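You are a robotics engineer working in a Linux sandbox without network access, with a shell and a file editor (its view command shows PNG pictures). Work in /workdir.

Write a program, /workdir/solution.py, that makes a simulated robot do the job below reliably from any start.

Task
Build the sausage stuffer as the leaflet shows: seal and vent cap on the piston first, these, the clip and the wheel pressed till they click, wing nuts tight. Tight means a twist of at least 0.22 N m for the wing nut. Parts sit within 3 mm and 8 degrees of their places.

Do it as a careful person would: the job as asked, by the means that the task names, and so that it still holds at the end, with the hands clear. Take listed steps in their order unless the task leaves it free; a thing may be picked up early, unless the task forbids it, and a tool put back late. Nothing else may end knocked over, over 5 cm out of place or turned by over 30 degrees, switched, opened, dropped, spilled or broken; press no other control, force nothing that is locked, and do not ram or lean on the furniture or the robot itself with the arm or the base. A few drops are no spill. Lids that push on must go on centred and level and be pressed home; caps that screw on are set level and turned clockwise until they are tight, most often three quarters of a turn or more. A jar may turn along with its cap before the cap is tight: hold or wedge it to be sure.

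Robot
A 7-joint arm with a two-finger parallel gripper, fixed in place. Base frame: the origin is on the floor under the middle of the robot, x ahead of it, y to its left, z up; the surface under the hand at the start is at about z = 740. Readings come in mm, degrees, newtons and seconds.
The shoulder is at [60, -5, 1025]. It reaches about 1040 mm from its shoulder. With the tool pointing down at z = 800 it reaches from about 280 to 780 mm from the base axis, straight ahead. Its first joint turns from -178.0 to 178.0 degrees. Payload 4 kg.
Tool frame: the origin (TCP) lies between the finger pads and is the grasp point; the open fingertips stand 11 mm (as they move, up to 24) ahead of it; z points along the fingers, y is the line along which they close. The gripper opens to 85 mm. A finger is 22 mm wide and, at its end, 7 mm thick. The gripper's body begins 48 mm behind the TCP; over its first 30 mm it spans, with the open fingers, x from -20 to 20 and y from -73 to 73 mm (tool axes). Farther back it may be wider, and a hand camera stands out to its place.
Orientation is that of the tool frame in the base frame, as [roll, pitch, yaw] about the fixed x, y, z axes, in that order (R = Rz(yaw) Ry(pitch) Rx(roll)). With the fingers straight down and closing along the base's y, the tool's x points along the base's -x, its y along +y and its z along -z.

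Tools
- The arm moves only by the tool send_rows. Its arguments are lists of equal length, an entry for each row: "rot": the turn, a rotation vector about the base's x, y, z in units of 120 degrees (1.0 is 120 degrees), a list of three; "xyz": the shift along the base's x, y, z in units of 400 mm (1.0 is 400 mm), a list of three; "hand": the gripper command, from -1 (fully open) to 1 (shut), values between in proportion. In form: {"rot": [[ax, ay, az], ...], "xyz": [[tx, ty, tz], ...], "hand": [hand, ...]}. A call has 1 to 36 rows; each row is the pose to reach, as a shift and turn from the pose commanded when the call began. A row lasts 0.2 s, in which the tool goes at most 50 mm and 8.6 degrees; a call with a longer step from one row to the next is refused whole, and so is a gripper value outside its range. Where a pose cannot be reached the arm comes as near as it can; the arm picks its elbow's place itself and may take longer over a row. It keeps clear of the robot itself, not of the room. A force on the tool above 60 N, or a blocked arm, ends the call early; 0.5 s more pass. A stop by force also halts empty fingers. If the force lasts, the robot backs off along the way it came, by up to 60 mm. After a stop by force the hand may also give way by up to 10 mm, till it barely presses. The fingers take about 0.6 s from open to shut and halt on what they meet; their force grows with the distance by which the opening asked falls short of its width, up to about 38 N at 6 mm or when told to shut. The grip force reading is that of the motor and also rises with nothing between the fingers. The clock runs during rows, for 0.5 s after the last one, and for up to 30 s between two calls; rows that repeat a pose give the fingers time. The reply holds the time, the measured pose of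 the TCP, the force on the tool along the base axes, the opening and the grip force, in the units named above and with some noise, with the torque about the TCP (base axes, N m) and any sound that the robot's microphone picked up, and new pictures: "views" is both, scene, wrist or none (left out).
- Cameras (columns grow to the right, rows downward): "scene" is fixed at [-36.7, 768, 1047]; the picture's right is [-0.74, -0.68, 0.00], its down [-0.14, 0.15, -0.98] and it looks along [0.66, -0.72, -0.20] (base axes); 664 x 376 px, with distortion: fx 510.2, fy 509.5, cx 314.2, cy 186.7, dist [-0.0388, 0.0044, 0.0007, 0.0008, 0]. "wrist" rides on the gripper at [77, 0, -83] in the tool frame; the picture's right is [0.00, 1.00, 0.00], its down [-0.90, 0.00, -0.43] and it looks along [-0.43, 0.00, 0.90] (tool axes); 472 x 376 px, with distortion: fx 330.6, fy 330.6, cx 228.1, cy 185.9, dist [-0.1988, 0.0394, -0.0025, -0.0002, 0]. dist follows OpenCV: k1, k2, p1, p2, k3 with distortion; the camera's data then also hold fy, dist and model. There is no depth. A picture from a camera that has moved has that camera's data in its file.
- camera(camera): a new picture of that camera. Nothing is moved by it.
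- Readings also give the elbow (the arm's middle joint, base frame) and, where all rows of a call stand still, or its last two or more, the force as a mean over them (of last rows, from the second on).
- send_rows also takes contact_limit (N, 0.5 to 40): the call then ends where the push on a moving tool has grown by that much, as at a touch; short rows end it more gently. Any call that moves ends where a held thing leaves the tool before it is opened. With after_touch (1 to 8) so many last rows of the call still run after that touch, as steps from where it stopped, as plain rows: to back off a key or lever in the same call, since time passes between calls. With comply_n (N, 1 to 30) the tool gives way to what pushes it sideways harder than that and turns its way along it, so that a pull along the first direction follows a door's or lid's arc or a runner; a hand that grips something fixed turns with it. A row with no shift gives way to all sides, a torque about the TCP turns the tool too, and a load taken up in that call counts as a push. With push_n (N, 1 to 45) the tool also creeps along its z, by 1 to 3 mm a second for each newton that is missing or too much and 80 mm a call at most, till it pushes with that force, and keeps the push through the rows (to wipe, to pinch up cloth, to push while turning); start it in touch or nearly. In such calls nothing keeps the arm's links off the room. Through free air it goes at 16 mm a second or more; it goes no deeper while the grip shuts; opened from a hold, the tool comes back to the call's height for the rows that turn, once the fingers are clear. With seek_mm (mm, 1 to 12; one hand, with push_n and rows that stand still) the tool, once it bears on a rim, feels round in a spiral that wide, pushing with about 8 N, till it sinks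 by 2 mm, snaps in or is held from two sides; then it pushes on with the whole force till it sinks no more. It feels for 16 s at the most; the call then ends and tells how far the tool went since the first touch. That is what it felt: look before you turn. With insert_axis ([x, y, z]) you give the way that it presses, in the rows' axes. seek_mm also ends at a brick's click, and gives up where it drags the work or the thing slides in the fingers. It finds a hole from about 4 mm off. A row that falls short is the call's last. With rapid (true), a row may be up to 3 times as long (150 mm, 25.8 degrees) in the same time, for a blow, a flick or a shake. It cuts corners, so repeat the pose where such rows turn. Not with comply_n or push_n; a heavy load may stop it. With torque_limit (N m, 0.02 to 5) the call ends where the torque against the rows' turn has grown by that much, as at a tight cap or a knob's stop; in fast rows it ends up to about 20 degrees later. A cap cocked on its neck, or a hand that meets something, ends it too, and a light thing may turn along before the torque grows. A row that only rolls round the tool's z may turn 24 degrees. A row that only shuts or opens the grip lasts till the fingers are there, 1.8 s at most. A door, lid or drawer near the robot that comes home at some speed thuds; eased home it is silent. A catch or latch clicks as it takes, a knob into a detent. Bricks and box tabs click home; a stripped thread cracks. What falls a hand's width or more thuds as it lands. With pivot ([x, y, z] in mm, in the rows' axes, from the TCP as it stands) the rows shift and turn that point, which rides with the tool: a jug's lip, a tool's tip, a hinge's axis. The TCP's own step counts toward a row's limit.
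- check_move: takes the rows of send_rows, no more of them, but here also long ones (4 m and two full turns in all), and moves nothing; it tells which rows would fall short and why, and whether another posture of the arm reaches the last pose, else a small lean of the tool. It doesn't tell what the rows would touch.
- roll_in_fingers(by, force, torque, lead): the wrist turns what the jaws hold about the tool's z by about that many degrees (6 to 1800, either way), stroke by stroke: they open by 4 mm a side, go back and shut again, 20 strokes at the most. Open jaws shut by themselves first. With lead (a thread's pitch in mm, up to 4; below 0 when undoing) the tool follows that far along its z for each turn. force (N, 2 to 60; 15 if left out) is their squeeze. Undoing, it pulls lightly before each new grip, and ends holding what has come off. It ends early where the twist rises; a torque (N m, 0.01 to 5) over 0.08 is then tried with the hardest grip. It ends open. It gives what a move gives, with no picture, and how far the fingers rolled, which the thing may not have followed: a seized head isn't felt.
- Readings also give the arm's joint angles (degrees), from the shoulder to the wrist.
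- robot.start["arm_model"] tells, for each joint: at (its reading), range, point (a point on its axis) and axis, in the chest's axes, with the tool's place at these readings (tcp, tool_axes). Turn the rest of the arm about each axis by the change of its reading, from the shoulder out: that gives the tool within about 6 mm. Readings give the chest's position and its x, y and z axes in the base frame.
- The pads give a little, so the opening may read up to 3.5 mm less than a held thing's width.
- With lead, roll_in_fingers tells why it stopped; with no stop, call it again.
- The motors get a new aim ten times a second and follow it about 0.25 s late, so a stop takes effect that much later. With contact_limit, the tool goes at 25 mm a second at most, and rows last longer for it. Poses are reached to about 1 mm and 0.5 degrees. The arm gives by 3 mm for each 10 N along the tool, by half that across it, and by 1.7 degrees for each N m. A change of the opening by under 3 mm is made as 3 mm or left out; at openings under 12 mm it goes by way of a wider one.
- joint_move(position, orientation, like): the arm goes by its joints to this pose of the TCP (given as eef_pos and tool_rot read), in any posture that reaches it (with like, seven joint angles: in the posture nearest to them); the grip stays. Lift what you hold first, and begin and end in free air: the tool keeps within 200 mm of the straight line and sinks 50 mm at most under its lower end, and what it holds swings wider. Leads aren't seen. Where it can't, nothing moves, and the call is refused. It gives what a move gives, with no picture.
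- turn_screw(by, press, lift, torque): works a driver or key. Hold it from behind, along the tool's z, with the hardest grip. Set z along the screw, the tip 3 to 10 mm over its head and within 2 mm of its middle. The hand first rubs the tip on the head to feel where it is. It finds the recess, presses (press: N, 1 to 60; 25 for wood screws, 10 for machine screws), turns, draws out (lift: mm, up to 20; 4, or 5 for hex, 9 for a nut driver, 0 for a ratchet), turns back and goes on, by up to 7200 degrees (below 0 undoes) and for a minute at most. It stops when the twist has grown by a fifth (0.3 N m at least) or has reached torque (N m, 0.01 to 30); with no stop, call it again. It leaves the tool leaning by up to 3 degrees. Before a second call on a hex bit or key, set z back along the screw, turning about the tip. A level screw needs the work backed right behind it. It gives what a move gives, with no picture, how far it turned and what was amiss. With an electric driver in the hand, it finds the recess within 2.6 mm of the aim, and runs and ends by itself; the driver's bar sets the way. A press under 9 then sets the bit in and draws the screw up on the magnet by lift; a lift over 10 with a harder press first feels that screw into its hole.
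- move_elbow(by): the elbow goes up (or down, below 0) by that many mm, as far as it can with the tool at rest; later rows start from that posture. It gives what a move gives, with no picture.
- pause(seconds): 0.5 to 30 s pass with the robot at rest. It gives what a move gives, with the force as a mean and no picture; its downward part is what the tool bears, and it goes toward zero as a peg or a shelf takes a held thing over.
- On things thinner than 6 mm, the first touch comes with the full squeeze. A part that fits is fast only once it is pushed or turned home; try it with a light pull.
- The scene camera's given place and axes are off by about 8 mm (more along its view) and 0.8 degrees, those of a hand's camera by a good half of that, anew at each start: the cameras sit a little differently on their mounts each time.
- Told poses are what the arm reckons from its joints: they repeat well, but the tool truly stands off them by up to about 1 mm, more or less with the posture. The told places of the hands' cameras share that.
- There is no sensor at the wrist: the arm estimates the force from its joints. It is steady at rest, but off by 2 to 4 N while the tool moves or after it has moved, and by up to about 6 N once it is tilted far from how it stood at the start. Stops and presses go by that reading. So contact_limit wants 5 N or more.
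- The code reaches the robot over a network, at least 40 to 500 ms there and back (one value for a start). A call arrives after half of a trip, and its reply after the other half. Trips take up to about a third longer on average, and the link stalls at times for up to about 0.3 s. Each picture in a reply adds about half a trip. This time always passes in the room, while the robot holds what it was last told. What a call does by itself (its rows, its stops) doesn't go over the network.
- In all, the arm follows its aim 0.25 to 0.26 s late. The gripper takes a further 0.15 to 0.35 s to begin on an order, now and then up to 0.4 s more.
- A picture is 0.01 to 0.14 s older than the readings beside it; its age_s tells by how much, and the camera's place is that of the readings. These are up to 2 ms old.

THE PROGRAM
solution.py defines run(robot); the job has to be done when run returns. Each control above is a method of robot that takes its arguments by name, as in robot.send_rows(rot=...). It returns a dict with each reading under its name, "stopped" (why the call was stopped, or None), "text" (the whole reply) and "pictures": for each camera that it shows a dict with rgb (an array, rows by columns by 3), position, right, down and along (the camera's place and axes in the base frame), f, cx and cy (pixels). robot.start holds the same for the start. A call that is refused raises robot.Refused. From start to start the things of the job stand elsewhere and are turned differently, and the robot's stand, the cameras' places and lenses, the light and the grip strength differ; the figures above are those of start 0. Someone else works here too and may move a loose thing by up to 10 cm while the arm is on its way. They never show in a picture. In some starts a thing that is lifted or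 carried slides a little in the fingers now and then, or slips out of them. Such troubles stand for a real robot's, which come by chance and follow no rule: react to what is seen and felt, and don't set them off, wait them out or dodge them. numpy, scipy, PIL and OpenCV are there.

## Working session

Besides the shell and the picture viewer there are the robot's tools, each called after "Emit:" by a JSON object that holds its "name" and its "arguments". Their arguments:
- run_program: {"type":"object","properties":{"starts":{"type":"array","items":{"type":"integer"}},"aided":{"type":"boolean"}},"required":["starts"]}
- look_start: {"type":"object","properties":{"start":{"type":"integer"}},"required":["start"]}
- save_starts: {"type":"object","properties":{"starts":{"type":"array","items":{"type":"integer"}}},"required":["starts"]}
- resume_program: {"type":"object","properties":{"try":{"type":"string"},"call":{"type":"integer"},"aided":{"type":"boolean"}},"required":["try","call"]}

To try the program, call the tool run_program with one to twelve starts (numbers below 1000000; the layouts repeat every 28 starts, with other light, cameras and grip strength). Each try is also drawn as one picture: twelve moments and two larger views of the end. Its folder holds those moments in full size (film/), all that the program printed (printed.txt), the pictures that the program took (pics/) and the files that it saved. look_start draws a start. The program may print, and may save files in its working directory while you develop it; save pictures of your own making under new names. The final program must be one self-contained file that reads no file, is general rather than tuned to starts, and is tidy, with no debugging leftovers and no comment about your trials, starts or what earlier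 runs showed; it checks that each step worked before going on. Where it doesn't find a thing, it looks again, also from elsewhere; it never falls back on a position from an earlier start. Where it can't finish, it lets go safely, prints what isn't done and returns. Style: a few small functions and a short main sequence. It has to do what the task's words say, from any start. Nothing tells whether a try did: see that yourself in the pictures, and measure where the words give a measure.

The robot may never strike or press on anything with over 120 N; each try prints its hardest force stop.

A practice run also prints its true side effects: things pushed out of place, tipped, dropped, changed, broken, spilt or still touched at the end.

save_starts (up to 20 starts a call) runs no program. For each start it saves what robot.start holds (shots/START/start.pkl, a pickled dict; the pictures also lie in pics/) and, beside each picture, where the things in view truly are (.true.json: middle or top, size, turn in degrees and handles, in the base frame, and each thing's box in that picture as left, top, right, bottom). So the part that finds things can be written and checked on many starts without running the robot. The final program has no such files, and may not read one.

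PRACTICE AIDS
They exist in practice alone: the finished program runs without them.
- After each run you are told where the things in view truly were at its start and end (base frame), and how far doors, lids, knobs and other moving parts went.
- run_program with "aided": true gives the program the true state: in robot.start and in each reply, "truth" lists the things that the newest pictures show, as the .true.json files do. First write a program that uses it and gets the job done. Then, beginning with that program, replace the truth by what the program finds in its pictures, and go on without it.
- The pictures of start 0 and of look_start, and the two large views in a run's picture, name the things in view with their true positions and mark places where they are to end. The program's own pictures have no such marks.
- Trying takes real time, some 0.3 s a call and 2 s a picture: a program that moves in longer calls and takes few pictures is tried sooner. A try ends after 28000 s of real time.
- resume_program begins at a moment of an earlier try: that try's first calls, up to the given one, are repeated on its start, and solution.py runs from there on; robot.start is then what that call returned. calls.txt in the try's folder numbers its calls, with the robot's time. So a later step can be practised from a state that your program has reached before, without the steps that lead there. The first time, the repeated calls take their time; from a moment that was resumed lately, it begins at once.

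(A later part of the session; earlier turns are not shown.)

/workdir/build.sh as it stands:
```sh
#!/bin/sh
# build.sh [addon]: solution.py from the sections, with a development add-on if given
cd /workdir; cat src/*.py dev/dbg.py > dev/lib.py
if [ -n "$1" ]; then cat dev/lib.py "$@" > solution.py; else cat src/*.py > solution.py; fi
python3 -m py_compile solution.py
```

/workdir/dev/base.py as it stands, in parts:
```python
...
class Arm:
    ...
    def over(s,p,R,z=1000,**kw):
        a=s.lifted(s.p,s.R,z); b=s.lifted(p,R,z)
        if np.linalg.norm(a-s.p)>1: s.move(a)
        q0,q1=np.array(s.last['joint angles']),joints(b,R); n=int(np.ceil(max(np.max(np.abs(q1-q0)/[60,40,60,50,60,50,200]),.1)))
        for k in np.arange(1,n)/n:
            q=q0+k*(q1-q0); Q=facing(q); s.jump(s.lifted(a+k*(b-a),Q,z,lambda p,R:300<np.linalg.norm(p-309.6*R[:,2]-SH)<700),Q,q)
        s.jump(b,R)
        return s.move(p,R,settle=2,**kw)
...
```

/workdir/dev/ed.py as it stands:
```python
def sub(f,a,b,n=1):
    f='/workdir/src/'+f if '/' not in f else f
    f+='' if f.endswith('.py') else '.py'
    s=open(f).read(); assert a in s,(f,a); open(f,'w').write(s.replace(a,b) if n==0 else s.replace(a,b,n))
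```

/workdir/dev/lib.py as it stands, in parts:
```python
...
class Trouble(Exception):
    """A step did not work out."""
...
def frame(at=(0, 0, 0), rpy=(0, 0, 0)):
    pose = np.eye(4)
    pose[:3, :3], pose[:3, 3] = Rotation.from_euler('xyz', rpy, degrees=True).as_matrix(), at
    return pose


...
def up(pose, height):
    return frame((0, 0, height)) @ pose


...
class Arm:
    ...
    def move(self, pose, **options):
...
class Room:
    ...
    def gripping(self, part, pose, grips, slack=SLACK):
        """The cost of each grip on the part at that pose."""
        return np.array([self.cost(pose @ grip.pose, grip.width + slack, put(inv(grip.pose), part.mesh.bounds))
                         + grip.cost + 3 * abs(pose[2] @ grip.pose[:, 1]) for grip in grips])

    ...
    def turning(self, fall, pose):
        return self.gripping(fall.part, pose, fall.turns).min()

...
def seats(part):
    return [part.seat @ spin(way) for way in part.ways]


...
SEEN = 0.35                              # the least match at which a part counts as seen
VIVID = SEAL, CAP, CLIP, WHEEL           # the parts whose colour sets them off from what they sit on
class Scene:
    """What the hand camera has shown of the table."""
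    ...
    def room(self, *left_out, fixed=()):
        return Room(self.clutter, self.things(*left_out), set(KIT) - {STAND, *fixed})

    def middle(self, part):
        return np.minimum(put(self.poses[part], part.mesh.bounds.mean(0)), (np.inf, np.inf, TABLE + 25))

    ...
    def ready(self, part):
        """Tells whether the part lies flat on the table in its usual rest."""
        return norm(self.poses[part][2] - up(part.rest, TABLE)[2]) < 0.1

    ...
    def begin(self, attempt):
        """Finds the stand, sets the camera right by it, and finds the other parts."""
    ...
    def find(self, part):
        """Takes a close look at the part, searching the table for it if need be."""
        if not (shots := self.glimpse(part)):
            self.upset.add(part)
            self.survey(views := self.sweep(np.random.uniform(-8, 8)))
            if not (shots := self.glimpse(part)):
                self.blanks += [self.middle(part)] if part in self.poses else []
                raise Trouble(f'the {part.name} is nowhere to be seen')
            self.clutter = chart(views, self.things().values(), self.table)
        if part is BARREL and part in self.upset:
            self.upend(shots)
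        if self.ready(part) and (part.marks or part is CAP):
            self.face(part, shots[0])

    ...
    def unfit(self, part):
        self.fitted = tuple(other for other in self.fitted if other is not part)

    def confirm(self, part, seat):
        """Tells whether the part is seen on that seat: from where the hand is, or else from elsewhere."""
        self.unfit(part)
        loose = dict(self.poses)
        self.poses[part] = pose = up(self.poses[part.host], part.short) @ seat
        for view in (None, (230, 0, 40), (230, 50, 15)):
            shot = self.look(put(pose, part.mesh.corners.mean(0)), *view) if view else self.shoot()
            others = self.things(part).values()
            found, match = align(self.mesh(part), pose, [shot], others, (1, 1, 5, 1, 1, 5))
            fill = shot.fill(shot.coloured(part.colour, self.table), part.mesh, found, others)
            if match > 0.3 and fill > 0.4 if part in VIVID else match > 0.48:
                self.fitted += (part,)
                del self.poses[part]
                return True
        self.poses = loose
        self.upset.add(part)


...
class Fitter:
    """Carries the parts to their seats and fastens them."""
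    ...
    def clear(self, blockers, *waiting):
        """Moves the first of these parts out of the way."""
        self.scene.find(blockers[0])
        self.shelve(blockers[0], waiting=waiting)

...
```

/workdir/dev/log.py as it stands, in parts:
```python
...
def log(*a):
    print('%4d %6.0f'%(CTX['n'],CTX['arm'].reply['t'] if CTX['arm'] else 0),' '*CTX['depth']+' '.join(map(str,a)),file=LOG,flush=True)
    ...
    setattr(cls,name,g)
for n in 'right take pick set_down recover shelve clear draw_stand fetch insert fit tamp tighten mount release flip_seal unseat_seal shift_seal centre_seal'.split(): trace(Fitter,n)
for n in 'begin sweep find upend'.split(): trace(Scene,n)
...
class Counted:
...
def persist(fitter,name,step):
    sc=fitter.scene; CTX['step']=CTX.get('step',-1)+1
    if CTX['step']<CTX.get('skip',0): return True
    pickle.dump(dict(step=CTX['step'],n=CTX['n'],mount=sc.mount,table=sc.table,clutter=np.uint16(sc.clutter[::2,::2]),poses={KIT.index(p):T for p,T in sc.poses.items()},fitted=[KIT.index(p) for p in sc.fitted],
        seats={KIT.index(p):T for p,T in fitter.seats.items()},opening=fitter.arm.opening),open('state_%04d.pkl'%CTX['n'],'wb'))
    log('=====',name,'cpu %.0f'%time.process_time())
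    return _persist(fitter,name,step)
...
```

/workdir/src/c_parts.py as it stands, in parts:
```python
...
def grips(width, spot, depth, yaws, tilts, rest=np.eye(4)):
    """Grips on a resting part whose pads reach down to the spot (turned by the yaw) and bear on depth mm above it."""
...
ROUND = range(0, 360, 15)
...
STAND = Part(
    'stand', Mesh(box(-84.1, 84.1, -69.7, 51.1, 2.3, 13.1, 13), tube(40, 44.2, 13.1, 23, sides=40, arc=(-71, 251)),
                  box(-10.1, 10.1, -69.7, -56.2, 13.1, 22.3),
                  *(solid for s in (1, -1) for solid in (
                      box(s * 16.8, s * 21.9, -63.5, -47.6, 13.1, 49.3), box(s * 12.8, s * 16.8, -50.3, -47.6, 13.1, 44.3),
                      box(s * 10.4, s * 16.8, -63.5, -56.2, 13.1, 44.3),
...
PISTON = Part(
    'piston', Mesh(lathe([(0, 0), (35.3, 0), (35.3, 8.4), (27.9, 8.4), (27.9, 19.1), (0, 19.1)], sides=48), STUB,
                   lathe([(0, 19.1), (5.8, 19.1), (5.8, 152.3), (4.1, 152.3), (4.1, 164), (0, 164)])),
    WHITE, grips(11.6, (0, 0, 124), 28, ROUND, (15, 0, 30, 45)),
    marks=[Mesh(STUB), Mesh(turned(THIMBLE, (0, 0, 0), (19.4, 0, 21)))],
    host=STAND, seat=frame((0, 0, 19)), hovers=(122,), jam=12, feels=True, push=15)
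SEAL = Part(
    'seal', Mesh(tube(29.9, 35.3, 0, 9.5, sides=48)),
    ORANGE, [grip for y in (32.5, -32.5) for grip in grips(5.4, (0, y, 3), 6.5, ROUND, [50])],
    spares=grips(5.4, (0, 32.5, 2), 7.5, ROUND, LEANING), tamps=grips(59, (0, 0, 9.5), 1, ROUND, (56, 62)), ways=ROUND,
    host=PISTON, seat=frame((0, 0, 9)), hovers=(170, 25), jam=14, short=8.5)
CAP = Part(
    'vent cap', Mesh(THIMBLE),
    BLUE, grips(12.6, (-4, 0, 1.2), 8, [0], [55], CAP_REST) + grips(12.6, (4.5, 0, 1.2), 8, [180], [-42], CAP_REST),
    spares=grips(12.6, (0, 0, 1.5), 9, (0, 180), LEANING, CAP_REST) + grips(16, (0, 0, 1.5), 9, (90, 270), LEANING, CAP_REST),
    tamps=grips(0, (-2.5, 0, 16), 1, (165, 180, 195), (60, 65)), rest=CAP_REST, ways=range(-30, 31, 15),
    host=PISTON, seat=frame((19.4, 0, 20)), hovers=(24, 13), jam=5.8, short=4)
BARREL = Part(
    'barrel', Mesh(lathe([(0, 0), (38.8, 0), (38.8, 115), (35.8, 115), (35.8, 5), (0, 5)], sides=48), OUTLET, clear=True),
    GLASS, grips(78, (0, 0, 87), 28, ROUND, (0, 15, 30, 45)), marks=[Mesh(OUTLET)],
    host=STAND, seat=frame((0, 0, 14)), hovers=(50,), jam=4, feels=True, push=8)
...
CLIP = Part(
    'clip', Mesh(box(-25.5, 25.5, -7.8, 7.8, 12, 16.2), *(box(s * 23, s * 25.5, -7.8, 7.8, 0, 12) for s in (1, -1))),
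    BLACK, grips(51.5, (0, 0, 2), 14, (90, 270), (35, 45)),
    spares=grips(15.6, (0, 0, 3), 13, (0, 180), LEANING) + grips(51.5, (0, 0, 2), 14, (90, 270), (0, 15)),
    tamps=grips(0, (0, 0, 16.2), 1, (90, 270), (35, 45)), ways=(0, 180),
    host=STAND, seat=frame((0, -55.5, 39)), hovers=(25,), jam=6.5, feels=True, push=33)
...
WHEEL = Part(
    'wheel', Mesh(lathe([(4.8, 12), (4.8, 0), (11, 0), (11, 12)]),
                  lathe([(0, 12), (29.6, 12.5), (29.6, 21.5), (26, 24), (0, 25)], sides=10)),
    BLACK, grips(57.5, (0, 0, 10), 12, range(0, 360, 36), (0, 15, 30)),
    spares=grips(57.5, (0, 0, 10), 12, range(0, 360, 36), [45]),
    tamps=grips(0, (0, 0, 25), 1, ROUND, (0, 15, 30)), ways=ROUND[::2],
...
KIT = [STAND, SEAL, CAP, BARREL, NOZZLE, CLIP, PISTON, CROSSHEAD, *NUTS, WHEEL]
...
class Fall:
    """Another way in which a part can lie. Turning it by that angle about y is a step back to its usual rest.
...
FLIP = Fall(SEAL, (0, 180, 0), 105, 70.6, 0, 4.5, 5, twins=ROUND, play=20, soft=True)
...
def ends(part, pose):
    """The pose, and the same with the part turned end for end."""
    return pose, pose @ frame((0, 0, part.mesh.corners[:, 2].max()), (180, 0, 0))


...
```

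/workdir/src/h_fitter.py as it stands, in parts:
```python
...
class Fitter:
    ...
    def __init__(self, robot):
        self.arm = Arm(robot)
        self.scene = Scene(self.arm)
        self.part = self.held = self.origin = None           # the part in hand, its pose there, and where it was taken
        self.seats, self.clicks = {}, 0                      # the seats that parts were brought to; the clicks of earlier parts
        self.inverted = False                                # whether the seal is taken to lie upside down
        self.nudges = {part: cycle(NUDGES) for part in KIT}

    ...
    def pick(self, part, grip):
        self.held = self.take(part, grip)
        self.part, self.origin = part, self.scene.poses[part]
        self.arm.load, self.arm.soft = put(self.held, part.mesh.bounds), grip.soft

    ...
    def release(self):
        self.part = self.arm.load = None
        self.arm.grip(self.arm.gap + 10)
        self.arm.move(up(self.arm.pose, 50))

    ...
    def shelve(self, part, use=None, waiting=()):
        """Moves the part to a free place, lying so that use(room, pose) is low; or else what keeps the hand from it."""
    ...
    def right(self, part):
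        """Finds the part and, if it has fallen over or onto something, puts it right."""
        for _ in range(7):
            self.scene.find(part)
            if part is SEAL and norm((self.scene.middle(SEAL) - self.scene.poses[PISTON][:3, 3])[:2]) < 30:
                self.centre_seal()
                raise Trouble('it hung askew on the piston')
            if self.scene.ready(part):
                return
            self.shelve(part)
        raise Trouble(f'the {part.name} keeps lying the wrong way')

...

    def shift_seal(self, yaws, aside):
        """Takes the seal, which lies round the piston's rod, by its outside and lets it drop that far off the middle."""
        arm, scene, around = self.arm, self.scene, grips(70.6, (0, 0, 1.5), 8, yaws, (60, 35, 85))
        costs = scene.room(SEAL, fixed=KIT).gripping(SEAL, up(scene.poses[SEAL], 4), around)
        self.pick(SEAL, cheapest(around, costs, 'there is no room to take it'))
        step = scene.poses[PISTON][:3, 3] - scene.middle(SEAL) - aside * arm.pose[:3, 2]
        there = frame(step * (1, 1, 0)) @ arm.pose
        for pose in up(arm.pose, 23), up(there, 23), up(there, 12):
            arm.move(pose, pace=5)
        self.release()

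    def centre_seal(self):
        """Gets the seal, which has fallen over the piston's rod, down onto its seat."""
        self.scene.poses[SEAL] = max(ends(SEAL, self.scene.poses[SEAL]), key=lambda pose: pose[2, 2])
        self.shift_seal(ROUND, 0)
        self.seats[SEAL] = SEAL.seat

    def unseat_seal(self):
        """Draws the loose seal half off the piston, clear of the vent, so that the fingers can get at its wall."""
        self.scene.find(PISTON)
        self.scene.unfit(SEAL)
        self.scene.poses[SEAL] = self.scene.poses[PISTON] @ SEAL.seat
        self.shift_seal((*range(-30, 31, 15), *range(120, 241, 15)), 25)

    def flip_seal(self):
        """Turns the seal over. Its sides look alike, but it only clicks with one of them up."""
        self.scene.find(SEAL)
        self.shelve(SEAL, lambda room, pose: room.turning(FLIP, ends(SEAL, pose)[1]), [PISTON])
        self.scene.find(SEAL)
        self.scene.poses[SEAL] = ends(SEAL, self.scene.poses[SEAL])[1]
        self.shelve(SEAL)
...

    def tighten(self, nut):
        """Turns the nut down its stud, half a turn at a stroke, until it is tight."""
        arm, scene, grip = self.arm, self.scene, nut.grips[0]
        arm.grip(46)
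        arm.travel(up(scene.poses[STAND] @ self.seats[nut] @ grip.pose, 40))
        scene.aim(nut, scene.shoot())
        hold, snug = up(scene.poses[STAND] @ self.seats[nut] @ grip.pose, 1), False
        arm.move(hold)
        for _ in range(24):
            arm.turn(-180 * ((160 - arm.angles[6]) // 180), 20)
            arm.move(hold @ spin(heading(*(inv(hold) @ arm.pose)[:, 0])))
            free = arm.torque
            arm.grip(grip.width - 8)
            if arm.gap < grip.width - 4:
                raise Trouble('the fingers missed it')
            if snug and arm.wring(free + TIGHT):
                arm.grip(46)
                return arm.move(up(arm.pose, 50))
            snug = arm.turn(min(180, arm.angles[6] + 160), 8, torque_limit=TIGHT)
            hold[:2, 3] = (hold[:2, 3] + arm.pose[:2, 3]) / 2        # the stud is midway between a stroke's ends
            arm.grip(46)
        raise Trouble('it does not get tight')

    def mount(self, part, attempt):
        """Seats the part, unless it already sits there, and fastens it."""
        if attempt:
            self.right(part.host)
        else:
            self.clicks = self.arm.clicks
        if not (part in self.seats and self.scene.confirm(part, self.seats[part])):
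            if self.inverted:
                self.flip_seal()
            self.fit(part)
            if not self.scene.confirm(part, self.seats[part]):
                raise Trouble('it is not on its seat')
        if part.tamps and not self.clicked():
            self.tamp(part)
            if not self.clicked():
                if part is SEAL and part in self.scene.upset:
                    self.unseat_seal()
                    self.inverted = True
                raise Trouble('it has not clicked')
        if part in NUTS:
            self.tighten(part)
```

```bash
cd /workdir; cat > dev/e_.py <<'EOF'
from ed import sub
s = open('/workdir/src/h_fitter.py').read()
a, b = s.index('    def shift_seal'), s.index('    def tighten')
sub('h_fitter', s[a:b], '''    def shift_seal(self, yaws, aside):
        """Takes the seal, which lies round the piston's rod, by its outside and lets it drop that far off the middle."""
        arm, scene, around = self.arm, self.scene, grips(70.6, (0, 0, 1.5), 8, yaws, (60, *range(35, 95, 5)))
        costs = scene.room(SEAL, fixed=KIT).gripping(SEAL, up(scene.poses[SEAL], 4), around)
        if np.isinf(costs).all():
            self.shelve(PISTON)
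            raise Trouble('there was no room to take it')
        self.pick(SEAL, around[costs.argmin()])
        step = scene.poses[PISTON][:3, 3] - scene.middle(SEAL) - aside * arm.pose[:3, 2]
        there = frame(step * (1, 1, 0)) @ arm.pose
        for pose in up(arm.pose, 23), up(there, 23), up(there, 12):
            arm.move(pose, pace=5)
        self.release()

    def flip_seal(self):
        """Takes the loose seal off the piston and turns it over. Its sides look alike, but only one of them clicks."""
        scene = self.scene
        scene.find(PISTON)
        scene.unfit(SEAL)
        scene.poses[SEAL] = scene.poses[PISTON] @ SEAL.seat
        self.shift_seal((*range(-30, 31, 15), *range(120, 241, 15)), 25)         # clear of the piston's vent
        del self.seats[SEAL]
        for _ in range(4):
            scene.find(SEAL)
            if scene.ready(SEAL):
                scene.poses[SEAL] = ends(SEAL, scene.poses[SEAL])[1]
                return self.shelve(SEAL)
            self.shelve(SEAL, lambda room, pose: room.turning(FLIP, ends(SEAL, pose)[1]), [PISTON])

''')
sub('h_fitter', '''                self.centre_seal()
''', '''                self.shift_seal(ROUND, 0)
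                self.seats[SEAL] = SEAL.seat
''')
sub('h_fitter', '''        self.inverted = False                                # whether the seal is taken to lie upside down
''', '')
sub('h_fitter', '''            if self.inverted:
                self.flip_seal()
''', '')
sub('h_fitter', '''                    self.unseat_seal()
                    self.inverted = True
''', '''                    self.flip_seal()
''')
sub('g_scene', '''        if part is BARREL and part in self.upset:
''', '''        if part is SEAL:
            self.poses[part] = max(ends(part, self.poses[part]), key=lambda pose: pose[2, 2])
        if part is BARREL and part in self.upset:
''')
sub('g_scene', '''            if match > 0.3 and fill > 0.4 if part in VIVID else match > 0.48:
''', '''            if match > (0.3 if part in (CAP, CLIP, WHEEL) else 0.48) and (fill > 0.4 or part not in VIVID):
''')
EOF
cd dev; python3 e_.py; cd ..; sed -i 's/flip_seal unseat_seal shift_seal centre_seal/flip_seal shift_seal/' dev/log.py; cat dev/drop3.py | head -50; grep -n "def tumble" -A32 src/d_vision.py
```

```text
# ======== let go of loose parts just above other things, to practise finding them askew
def truth_of(part,near):
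    c=[t for t in CTX['truth'] or [] if t['name']==TRUE_NAME[part.name]]
    return min(c,key=lambda t:norm(near[:2]-t['centre'][:2])) if c else None
def run(robot):
    RNG=np.random.default_rng(SEED+int(robot.start['eef_pos'][0]*10+robot.start['truth'][0]['centre'][1]))
    f=Fitter(Counted(robot)); sc,arm=f.scene,f.arm; sc.begin(0); cases=[]
    bowls=[np.array(t['centre']) for m in CTX['meta'] for t in m['truth'] if 'tier' in t['name'] or 'bowl' in t['name']]
    try:
      for k in RNG.permutation(WHICH)[:COUNT]:
        part=KIT[k]; log('=====',part.name); whys=[]
        try:
            f.right(part); gs=[*part.grips]; room=sc.room(part); costs=room.gripping(part,sc.poses[part],gs)
            if costs.min()>=BLOCKED: gs=[*part.spares]; costs=room.gripping(part,sc.poses[part],gs)
            if not len(costs) or costs.min()>=BLOCKED: print(part.name,'no grip'); continue
            grip=gs[costs.argmin()]
            for _ in range(400):
                u=RNG.random(); size=norm(part.mesh.bounds[:,:2],axis=1).max()
                if u<.6: on='stand'; at=put(sc.poses[STAND],(RNG.uniform(-90,90),RNG.uniform(-80,60),0))
                elif u<.7 and bowls: on='bowl'; at=bowls[RNG.integers(len(bowls))]+np.r_[RNG.normal(0,25,2),0]
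                else:
                    o=[p for p in (PISTON,CROSSHEAD,WHEEL,NOZZLE,CLIP,SEAL) if p in sc.poses and p is not part]; o=o[RNG.integers(len(o))]; on=o.name; at=sc.middle(o)+np.r_[RNG.normal(0,size/2.5,2),0]
                pose=frame((*at[:2],TABLE+RNG.uniform(35,70)),(0,0,RNG.uniform(0,360)))@part.rest
                if room.gripping(part,pose,[grip]).min()<BLOCKED and not room.hits(put(up(pose,-4),part.mesh.surface(3))): break
            else: print(part.name,'no place'); continue
            f.pick(part,grip); arm.travel(pose@inv(f.held)); arm.load=None; arm.grip(arm.gap+12); arm.move(up(arm.pose,50))
        except Trouble as e: print(part.name,'not taken',e); f.recover(); continue
        log('DROPPED',brief(part),fmt(arm.pose)); f.recover(); sc.look(sc.middle(part),400,0,30); t=truth_of(part,at); n=CTX['n']
        if not t or t['centre'][2]<700: print(part.name,'gone'); sc.poses.pop(part); continue
        first='on %s tilt %s %s'%(on,t['tilt'],vec(t['centre'],0))
        if not RECOVER:
            mid=np.minimum(np.array(t['centre'])+RNG.normal(0,8,3),(1e9,1e9,TABLE+25)); i=len(CTX['meta'])
            for view in (230,0,30),(220,-60,55),(220,60,55),(220,0,-5): sc.look(mid,*view)
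            cases.append((i,int(k),truth_of(part,at))); pickle.dump(cases,open('cases.pkl','wb')); print(part.name,first,end='; ')
            sc.poses.pop(part); x,y=(np.array(t['centre'][:2])-CORNER).astype(int); sc.clutter[x-15:x+15,y-15:y+15]=t['foot_top_z'][1]; continue
        for attempt in range(3):
            try: f.recover(); f.right(part); break
            except (Trouble,robot.Refused) as e: whys.append(str(e))
        else: f.recover(); whys.insert(0,'LOST')
        t=truth_of(part,sc.middle(part) if part in sc.poses else at)
        print(part.name,n,first,'->',t and (t['tilt'],t['centre'][2]),CTX['n']-n,'calls',whys or '')
    except Enough: print('cut')
SEED=2; LIMIT=2600; WHICH=[1,2,4,5,7,8,10]; COUNT=6; RECOVER=1
145:def tumble(mesh, pose, masks, others):
146-    """Like align, for a thing that may lie askew on another. Masks tell where each picture has its colour.
147-    Poses are drawn at random, lifted toward the camera and tilted, and then ever closer about the best ones."""
148-    body = np.random.permutation(mesh.surface(2))[:100]
149-    pivot = put(pose, body).mean(0)
150-    shots = [shot for shot in masks if shot.shows(shot.pixels(mesh.corners, pose)).any()] or list(masks)
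151-    ray = np.r_[shots[0].camera[:3, 3] - pivot, 0, 0, 0]
152-    steps = np.random.normal(0, (4, 4, 2, 15, 15, 15), (400, 6)) + np.random.uniform(0, 40, (400, 1)) * ray / ray[2]
153-
154-    def place(x, shot=None):
155-        return frame(pivot) @ twist(best.mean(0) + x) @ frame(-pivot) @ pose
156-
157-    def scattered(points):
158-        turns = Rotation.from_rotvec(-steps[:, 3:], degrees=True).as_matrix()
159-        return (put(pose, points) - pivot) @ turns + pivot + steps[:, None, :3]
160-    for k in range(12):
161-        low = scattered(body)[..., 2].min(1) - TABLE
162-        merit = -abs(low - low.clip(-2, 40)) / 5 - norm(steps[:, 3:], axis=1) / 400
163-        for shot in shots:
164-            merit += sample(masks[shot], shot.pixels(scattered(body))).mean(1)
165-            if k > 1 and len((edges := shot.edges(mesh, place(0), others))[0]):
166-                merit += shot.rate(shot.pixels(scattered(edges[0][::2])), edges[2][::2]).sum(1) / (len(edges[0]) / 2 + 5)
167-        best = steps[merit.argsort()[-40:]]
168-        steps = np.random.multivariate_normal(best.mean(0), 1.7 * np.cov(best.T), len(steps))
169-    x, match = fit(mesh, shots, others, place, (5, 5, 5, 8, 8, 8), np.zeros(6), (6,) + FINE)
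170-    return place(x), match
171-
172-
173-def calibrate(pose, shots):
174-    """The stand's pose, and the error in the camera's told place, from views of the stand."""
175-    def place(x, shot):
176-        return shot.camera @ inv(twist(x[6:])) @ inv(shot.camera) @ moved(pose, x[:6])
177-    x, match = fit(STAND.mesh, shots, [], place, SLIDING + (8, 8, 8, 1, 1, 1), np.zeros(12), (14, 12, 10, 8, 6) + FINE)
```

```bash
cd /workdir; export OMP_NUM_THREADS=1 OPENBLAS_NUM_THREADS=1; ./build.sh; cat > /tmp/patch.py <<'EOF'
import lib
_t=lib.tumble
def tumble_(mesh,pose,masks,others):
    r=_t(mesh,pose,masks,others); BEST.append((len(masks),r[1])); return r
lib.tumble=tumble_; BEST=[]
_l=lib.Scene.locate
def loc(self,part,shots,m,r,sides=()):
    BEST.clear(); x=_l(self,part,shots,m,r,sides); print('M',part.name,len(sides),x,' '.join('%.2f'%b[1] for b in BEST),flush=True); return x
lib.Scene.locate=loc
EOF
cd dev; timeout 560 python3 b5.py /tmp/patch.py all seal 2>&1 | tail -40
```

```text
M seal 0 True 0.84 0.23 0.36 0.26
M seal 0 True 0.83 0.23 0.19 0.28
M seal 3 True 0.77 0.77 0.29 0.35
M seal 0 True 0.81 0.27 0.24
M seal 3 True 0.69 0.28 0.22 0.21
M seal 0 True 0.75 0.30 0.46 0.31
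M seal 3 True 0.70 0.25 0.38
M seal 0 True 0.64 0.21 0.43 0.43 0.20
M seal 3 True 0.75 0.25 0.28 0.30
M seal 0 True 0.80 0.22 0.19 0.20
M seal 3 True 0.76 0.21 0.21 0.20 0.21
M seal 0 True 0.80 0.27 0.26 0.29
M seal 3 True 0.70 0.19 0.19 0.19
M seal 0 True 0.72 0.24 0.26 0.31 0.27
M seal 3 True 0.74 0.22 0.22 0.26
M seal 0 True 0.83 0.19 0.26 0.22
M seal 3 True 0.58 0.28 0.27 0.26 0.27
M seal 0 True 0.72 0.19 0.17 0.16
M seal 3 True 0.76 0.18 0.21 0.20
M seal 0 True 0.73 0.18 0.17 0.20 0.34
M seal 3 True 0.69 0.17 0.14 0.21
M seal 0 True 0.86 0.51 0.78 0.50 0.53
M seal 3 True 0.69 0.19 0.24 0.23 0.18
M seal 3 True 0.77 0.28 0.24 0.39 0.27
right/none/wrong/first-missed [np.int64(12), 0, 0, np.int64(0)] cpu 4.2 max 5.0
```

```bash
cd /workdir; cat > dev/e_.py <<'EOF'
from ed import sub
sub('g_scene', '''            if match > SEEN and fill + match''', '''            if match > (0.5 if part is SEAL and sides else SEEN) and fill + match''')
EOF
cd dev; python3 e_.py; cd ..
cat > dev/x5.py <<'EOF'


# ======== stand the seal on its edge (or turn it over), then fit it
def run(robot):
    f=Fitter(Counted(robot)); sc,arm=f.scene,f.arm; sc.begin(0)
    try:
        sc.find(SEAL); room=sc.room(SEAL); onto=FLIP.onto
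        edge=int(sc.poses[STAND][1,3]/70)%2
        if edge: FLIP.onto=Fall(SEAL,(0,180,0),90,70.6,0,4.5,5).onto
        sc.poses[SEAL]=ends(SEAL,sc.poses[SEAL])[1]
        f.shelve(SEAL); sc.upset.add(SEAL); FLIP.onto=onto; log('#### READY',edge)
        print(edge,persist(f,'seal',partial(f.mount,SEAL)),CTX['n'])
    except Enough: print('cut')
LIMIT=800
EOF
./build.sh dev/log.py dev/x5.py; python3 -c "import solution"
```

```text
(no output)
```

Emit:
{"name": "run_program", "arguments": {"starts": [0,3,7,14,20,25], "aided": true}}

```text
start 0: the program ran to its end; ended at 822 s after 434 calls; force stops 0; side effects: none; picture: runs/063_start0/film.png
truly, at the start (base frame, mm): stuffer stand middle [606.0, 194.0, 824.0], turned -89.0 degrees; stuffer barrel middle [619.0, 444.0, 797.0], turned 85.0 degrees; stuffing nozzle middle [432.0, 255.0, 751.0], turned -78.0 degrees; stuffer piston middle [647.0, 24.0, 822.0], turned -140.0 degrees; stuffer crosshead middle [460.0, -1.0, 751.0], turned -132.0 degrees; nozzle clip middle [374.0, 342.0, 748.0], turned 55.0 degrees; piston seal middle [530.0, 352.0, 745.0], turned -66.0 degrees; vent cap middle [535.0, -75.0, 746.0], turned -151.0 degrees; wing nut middle [432.0, 155.0, 750.0], turned 88.0 degrees; wing nut middle [376.0, 202.0, 750.0], turned -103.0 degrees; hand wheel middle [567.0, -19.0, 752.0], turned 125.0 degrees; yellow sprouting tier middle [466.0, -240.0, 761.0], turned 61.0 degrees; orange sprouting tier middle [641.0, -264.0, 761.0], turned 11.0 degrees; siphon cap middle [488.0, -378.0, 751.0], turned -89.0 degrees; wooden lid knob middle [418.0, -394.0, 754.0], turned -89.0 degrees
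truly, at the end (base frame, mm): stuffer stand middle [606.0, 194.0, 824.0], turned -89.0 degrees; stuffer barrel middle [619.0, 444.0, 797.0], turned 85.0 degrees; stuffing nozzle middle [432.0, 255.0, 751.0], turned -78.0 degrees; stuffer piston middle [641.0, 24.0, 822.0], turned -141.0 degrees; stuffer crosshead middle [460.0, -1.0, 751.0], turned -132.0 degrees; nozzle clip middle [374.0, 342.0, 748.0], turned 55.0 degrees; piston seal middle [641.0, 24.0, 754.0], turned 108.0 degrees; vent cap middle [535.0, -75.0, 746.0], turned -151.0 degrees; wing nut middle [432.0, 155.0, 750.0], turned 88.0 degrees; wing nut middle [376.0, 202.0, 750.0], turned -103.0 degrees; hand wheel middle [567.0, -19.0, 752.0], turned 125.0 degrees; leaflet middle [853.0, 197.0, 873.0], turned -89.0 degrees; orange sprouting tier middle [641.0, -264.0, 761.0], turned 11.0 degrees; yellow sprouting tier middle [466.0, -240.0, 761.0], turned 61.0 degrees
Trying to seal: it has not clicked.
0 True 434

start 3: the program ran to its end; ended at 298 s after 161 calls; force stops 0; side effects: none; picture: runs/063_start3/film.png
truly, at the start (base frame, mm): stuffer stand middle [606.0, 264.0, 824.0], turned -89.0 degrees; stuffer barrel middle [588.0, 437.0, 797.0], turned -29.0 degrees; stuffing nozzle middle [459.0, 368.0, 751.0], turned -95.0 degrees; stuffer piston middle [658.0, 76.0, 822.0], turned -151.0 degrees; stuffer crosshead middle [503.0, 89.0, 751.0], turned 54.0 degrees; nozzle clip middle [673.0, 508.0, 748.0], turned -167.0 degrees; piston seal middle [411.0, 469.0, 745.0], turned -8.0 degrees; vent cap middle [386.0, -56.0, 746.0], turned 164.0 degrees; wing nut middle [378.0, 223.0, 750.0], turned -104.0 degrees; wing nut middle [412.0, 167.0, 750.0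], turned 107.0 degrees; hand wheel middle [531.0, -10.0, 752.0], turned 39.0 degrees; yellow sprouting tier middle [466.0, -169.0, 761.0], turned 61.0 degrees; orange sprouting tier middle [641.0, -193.0, 761.0], turned 11.0 degrees; siphon cap middle [488.0, -307.0, 751.0], turned -89.0 degrees
truly, at the end (base frame, mm): stuffer stand middle [606.0, 264.0, 824.0], turned -89.0 degrees; stuffer barrel middle [588.0, 437.0, 797.0], turned -29.0 degrees; stuffing nozzle middle [459.0, 368.0, 751.0], turned -95.0 degrees; stuffer piston middle [657.0, 75.0, 822.0], turned -153.0 degrees; stuffer crosshead middle [503.0, 89.0, 751.0], turned 54.0 degrees; nozzle clip middle [673.0, 508.0, 748.0], turned -167.0 degrees; piston seal middle [657.0, 75.0, 754.0], turned -155.0 degrees; vent cap middle [386.0, -56.0, 746.0], turned 164.0 degrees; wing nut middle [378.0, 223.0, 750.0], turned -104.0 degrees; wing nut middle [412.0, 167.0, 750.0], turned 107.0 degrees; hand wheel middle [531.0, -10.0, 752.0], turned 39.0 degrees; orange sprouting tier middle [641.0, -193.0, 761.0], turned 11.0 degrees; leaflet middle [853.0, 268.0, 873.0], turned -89.0 degrees; yellow sprouting tier middle [466.0, -169.0, 761.0], turned 61.0 degrees; sprouter catch bowl middle [614.0, -365.0, 765.0], turned -89.0 degrees
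1 True 161

start 7: the program ran to its end; ended at 1593 s after 800 calls; force stops 0; side effects: stuffer seal on the floor; picture: runs/063_start7/film.png
truly, at the start (base frame, mm): stuffer stand middle [686.0, 176.0, 824.0], turned -108.0 degrees; stuffer barrel middle [731.0, 443.0, 797.0], turned 159.0 degrees; stuffing nozzle middle [497.0, 232.0, 751.0], turned -69.0 degrees; stuffer piston middle [502.0, 87.0, 822.0], turned 70.0 degrees; stuffer crosshead middle [501.0, -39.0, 751.0], turned -132.0 degrees; nozzle clip middle [526.0, 328.0, 748.0], turned 46.0 degrees; piston seal middle [609.0, 378.0, 745.0], turned -111.0 degrees; vent cap middle [427.0, 149.0, 746.0], turned 17.0 degrees; wing nut middle [512.0, 464.0, 750.0], turned 91.0 degrees; wing nut middle [601.0, -72.0, 750.0], turned -73.0 degrees; hand wheel middle [643.0, -126.0, 752.0], turned -54.0 degrees; yellow sprouting tier middle [537.0, -240.0, 761.0], turned 61.0 degrees; orange sprouting tier middle [712.0, -264.0, 761.0], turned 11.0 degrees
truly, at the end (base frame, mm): stuffer stand middle [686.0, 176.0, 824.0], turned -108.0 degrees; stuffer barrel middle [731.0, 443.0, 797.0], turned 159.0 degrees; stuffing nozzle middle [497.0, 232.0, 751.0], turned -69.0 degrees; stuffer piston middle [502.0, 87.0, 822.0], turned 70.0 degrees; stuffer crosshead middle [501.0, -39.0, 751.0], turned -132.0 degrees; nozzle clip middle [526.0, 328.0, 748.0], turned 46.0 degrees; vent cap middle [427.0, 149.0, 746.0], turned 17.0 degrees; wing nut middle [512.0, 464.0, 750.0], turned 91.0 degrees; wing nut middle [601.0, -72.0, 750.0], turned -73.0 degrees; hand wheel middle [643.0, -126.0, 752.0], turned -54.0 degrees; orange sprouting tier middle [712.0, -264.0, 761.0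], turned 11.0 degrees; yellow sprouting tier middle [537.0, -240.0, 761.0], turned 61.0 degrees; siphon cap middle [559.0, -378.0, 751.0], turned -89.0 degrees; sprouter catch bowl middle [685.0, -436.0, 765.0], turned -89.0 degrees; leaflet middle [934.0, -432.0, 873.0], turned -89.0 degrees; siphon cap middle [560.0, -438.0, 751.0], turned -89.0 degrees
Trying to seal: the seal is nowhere to be seen.
Trying to seal: the seal is nowhere to be seen.
Trying to seal: the seal is nowhere to be seen.
Trying to seal: the seal is nowhere to be seen.
Trying to seal: the seal is nowhere to be seen.
Trying to seal: the seal is nowhere to be seen.
Trying to seal: the seal is nowhere to be seen.
cut

start 14: the program ran to its end; ended at 1722 s after 800 calls; force stops 0; side effects: none; picture: runs/063_start14/film.png
truly, at the start (base frame, mm): stuffer stand middle [610.0, 423.0, 824.0], turned -71.0 degrees; stuffer barrel middle [593.0, 664.0, 797.0], turned 161.0 degrees; stuffing nozzle middle [423.0, 405.0, 751.0], turned -109.0 degrees; stuffer piston middle [619.0, 216.0, 822.0], turned -145.0 degrees; stuffer crosshead middle [478.0, 193.0, 751.0], turned -5.0 degrees; nozzle clip middle [388.0, 587.0, 748.0], turned -42.0 degrees; piston seal middle [428.0, 686.0, 745.0], turned -139.0 degrees; vent cap middle [548.0, 291.0, 746.0], turned 12.0 degrees; wing nut middle [484.0, 563.0, 750.0], turned 158.0 degrees; wing nut middle [727.0, 182.0, 750.0], turned -83.0 degrees; hand wheel middle [679.0, 137.0, 752.0], turned -127.0 degrees; yellow sprouting tier middle [466.0, -28.0, 761.0], turned 61.0 degrees; orange sprouting tier middle [641.0, -52.0, 761.0], turned 11.0 degrees
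truly, at the end (base frame, mm): stuffer stand middle [610.0, 423.0, 824.0], turned -71.0 degrees; stuffer barrel middle [593.0, 664.0, 797.0], turned 161.0 degrees; stuffing nozzle middle [423.0, 405.0, 751.0], turned -109.0 degrees; stuffer piston middle [601.0, 205.0, 822.0], turned -150.0 degrees; stuffer crosshead middle [478.0, 193.0, 751.0], turned -5.0 degrees; nozzle clip middle [388.0, 587.0, 748.0], turned -42.0 degrees; piston seal middle [522.0, 32.0, 775.0], turned -128.0 degrees; vent cap middle [548.0, 291.0, 746.0], turned 12.0 degrees; wing nut middle [484.0, 563.0, 750.0], turned 158.0 degrees; wing nut middle [727.0, 182.0, 750.0], turned -83.0 degrees; hand wheel middle [679.0, 137.0, 752.0], turned -127.0 degrees; yellow sprouting tier middle [466.0, -28.0, 761.0], turned 61.0 degrees; orange sprouting tier middle [641.0, -52.0, 761.0], turned 11.0 degrees; siphon cap middle [488.0, -166.0, 751.0], turned -89.0 degrees; wooden lid knob middle [418.0, -182.0, 754.0], turned -89.0 degrees; sprouter catch bowl middle [614.0, -224.0, 765.0], turned -89.0 degrees
Trying to seal: it has not clicked.
Trying to seal: it has not clicked.
Trying to seal: the seal cannot be gripped.
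Trying to seal: the seal cannot be gripped.
cut

start 20: the program ran to its end; ended at 839 s after 417 calls; force stops 0; side effects: none; picture: runs/063_start20/film.png
truly, at the start (base frame, mm): stuffer stand middle [630.0, 149.0, 824.0], turned -74.0 degrees; stuffer barrel middle [669.0, 354.0, 797.0], turned 131.0 degrees; stuffing nozzle middle [504.0, 273.0, 751.0], turned -73.0 degrees; stuffer piston middle [683.0, -1.0, 822.0], turned -149.0 degrees; stuffer crosshead middle [518.0, -67.0, 751.0], turned -77.0 degrees; nozzle clip middle [439.0, 318.0, 748.0], turned 53.0 degrees; piston seal middle [545.0, 397.0, 745.0], turned 51.0 degrees; vent cap middle [514.0, 54.0, 746.0], turned 50.0 degrees; wing nut middle [542.0, 19.0, 750.0], turned -40.0 degrees; wing nut middle [406.0, 363.0, 750.0], turned 176.0 degrees; hand wheel middle [765.0, -96.0, 752.0], turned 53.0 degrees; yellow sprouting tier middle [502.0, -275.0, 761.0], turned 61.0 degrees; wooden lid knob middle [454.0, -429.0, 754.0], turned -89.0 degrees; siphon cap middle [524.0, -413.0, 751.0], turned -89.0 degrees; siphon cap middle [525.0, -473.0, 751.0], turned -89.0 degrees; orange sprouting tier middle [677.0, -299.0, 761.0], turned 11.0 degrees
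truly, at the end (base frame, mm): stuffer stand middle [630.0, 149.0, 824.0], turned -74.0 degrees; stuffer barrel middle [669.0, 354.0, 797.0], turned 131.0 degrees; stuffing nozzle middle [504.0, 273.0, 751.0], turned -73.0 degrees; stuffer piston middle [677.0, -6.0, 822.0], turned -149.0 degrees; stuffer crosshead middle [518.0, -67.0, 751.0], turned -77.0 degrees; nozzle clip middle [439.0, 318.0, 748.0], turned 53.0 degrees; piston seal middle [677.0, -6.0, 754.0], turned -75.0 degrees; vent cap middle [514.0, 54.0, 746.0], turned 50.0 degrees; wing nut middle [542.0, 19.0, 750.0], turned -40.0 degrees; wing nut middle [406.0, 363.0, 750.0], turned 176.0 degrees; hand wheel middle [765.0, -96.0, 752.0], turned 53.0 degrees; leaflet middle [889.0, 162.0, 873.0], turned -89.0 degrees; orange sprouting tier middle [677.0, -299.0, 761.0], turned 11.0 degrees; yellow sprouting tier middle [502.0, -275.0, 761.0], turned 61.0 degrees
Trying to seal: it has not clicked.
0 True 417

start 25: the program ran to its end; ended at 1678 s after 800 calls; force stops 0; side effects: stuffer seal on the floor; picture: runs/063_start25/film.png
truly, at the start (base frame, mm): stuffer stand middle [712.0, 229.0, 824.0], turned -89.0 degrees; stuffer barrel middle [778.0, 442.0, 797.0], turned -58.0 degrees; stuffing nozzle middle [569.0, 324.0, 751.0], turned -97.0 degrees; stuffer piston middle [518.0, 187.0, 822.0], turned -28.0 degrees; stuffer crosshead middle [579.0, 55.0, 751.0], turned 46.0 degrees; nozzle clip middle [496.0, 491.0, 748.0], turned 93.0 degrees; piston seal middle [620.0, 460.0, 745.0], turned 74.0 degrees; vent cap middle [499.0, 362.0, 746.0], turned 167.0 degrees; wing nut middle [671.0, 377.0, 750.0], turned -116.0 degrees; wing nut middle [459.0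, 33.0, 750.0], turned 51.0 degrees; hand wheel middle [772.0, -58.0, 752.0], turned 46.0 degrees
truly, at the end (base frame, mm): stuffer stand middle [712.0, 229.0, 824.0], turned -89.0 degrees; stuffer barrel middle [778.0, 442.0, 797.0], turned -58.0 degrees; stuffing nozzle middle [569.0, 324.0, 751.0], turned -97.0 degrees; stuffer piston middle [518.0, 187.0, 822.0], turned -28.0 degrees; stuffer crosshead middle [579.0, 55.0, 751.0], turned 46.0 degrees; nozzle clip middle [496.0, 491.0, 748.0], turned 93.0 degrees; vent cap middle [499.0, 362.0, 746.0], turned 167.0 degrees; wing nut middle [671.0, 377.0, 750.0], turned -116.0 degrees; wing nut middle [459.0, 33.0, 750.0], turned 51.0 degrees; hand wheel middle [772.0, -58.0, 752.0], turned 46.0 degrees; orange sprouting tier middle [747.0, -229.0, 761.0], turned 11.0 degrees; leaflet middle [960.0, 232.0, 873.0], turned -89.0 degrees; yellow sprouting tier middle [572.0, -205.0, 761.0], turned 61.0 degrees
Trying to seal: the seal is nowhere to be seen.
Trying to seal: the seal is nowhere to be seen.
Trying to seal: the seal is nowhere to be seen.
Trying to seal: the seal is nowhere to be seen.
Trying to seal: the seal is nowhere to be seen.
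Trying to seal: the seal is nowhere to be seen.
cut
```

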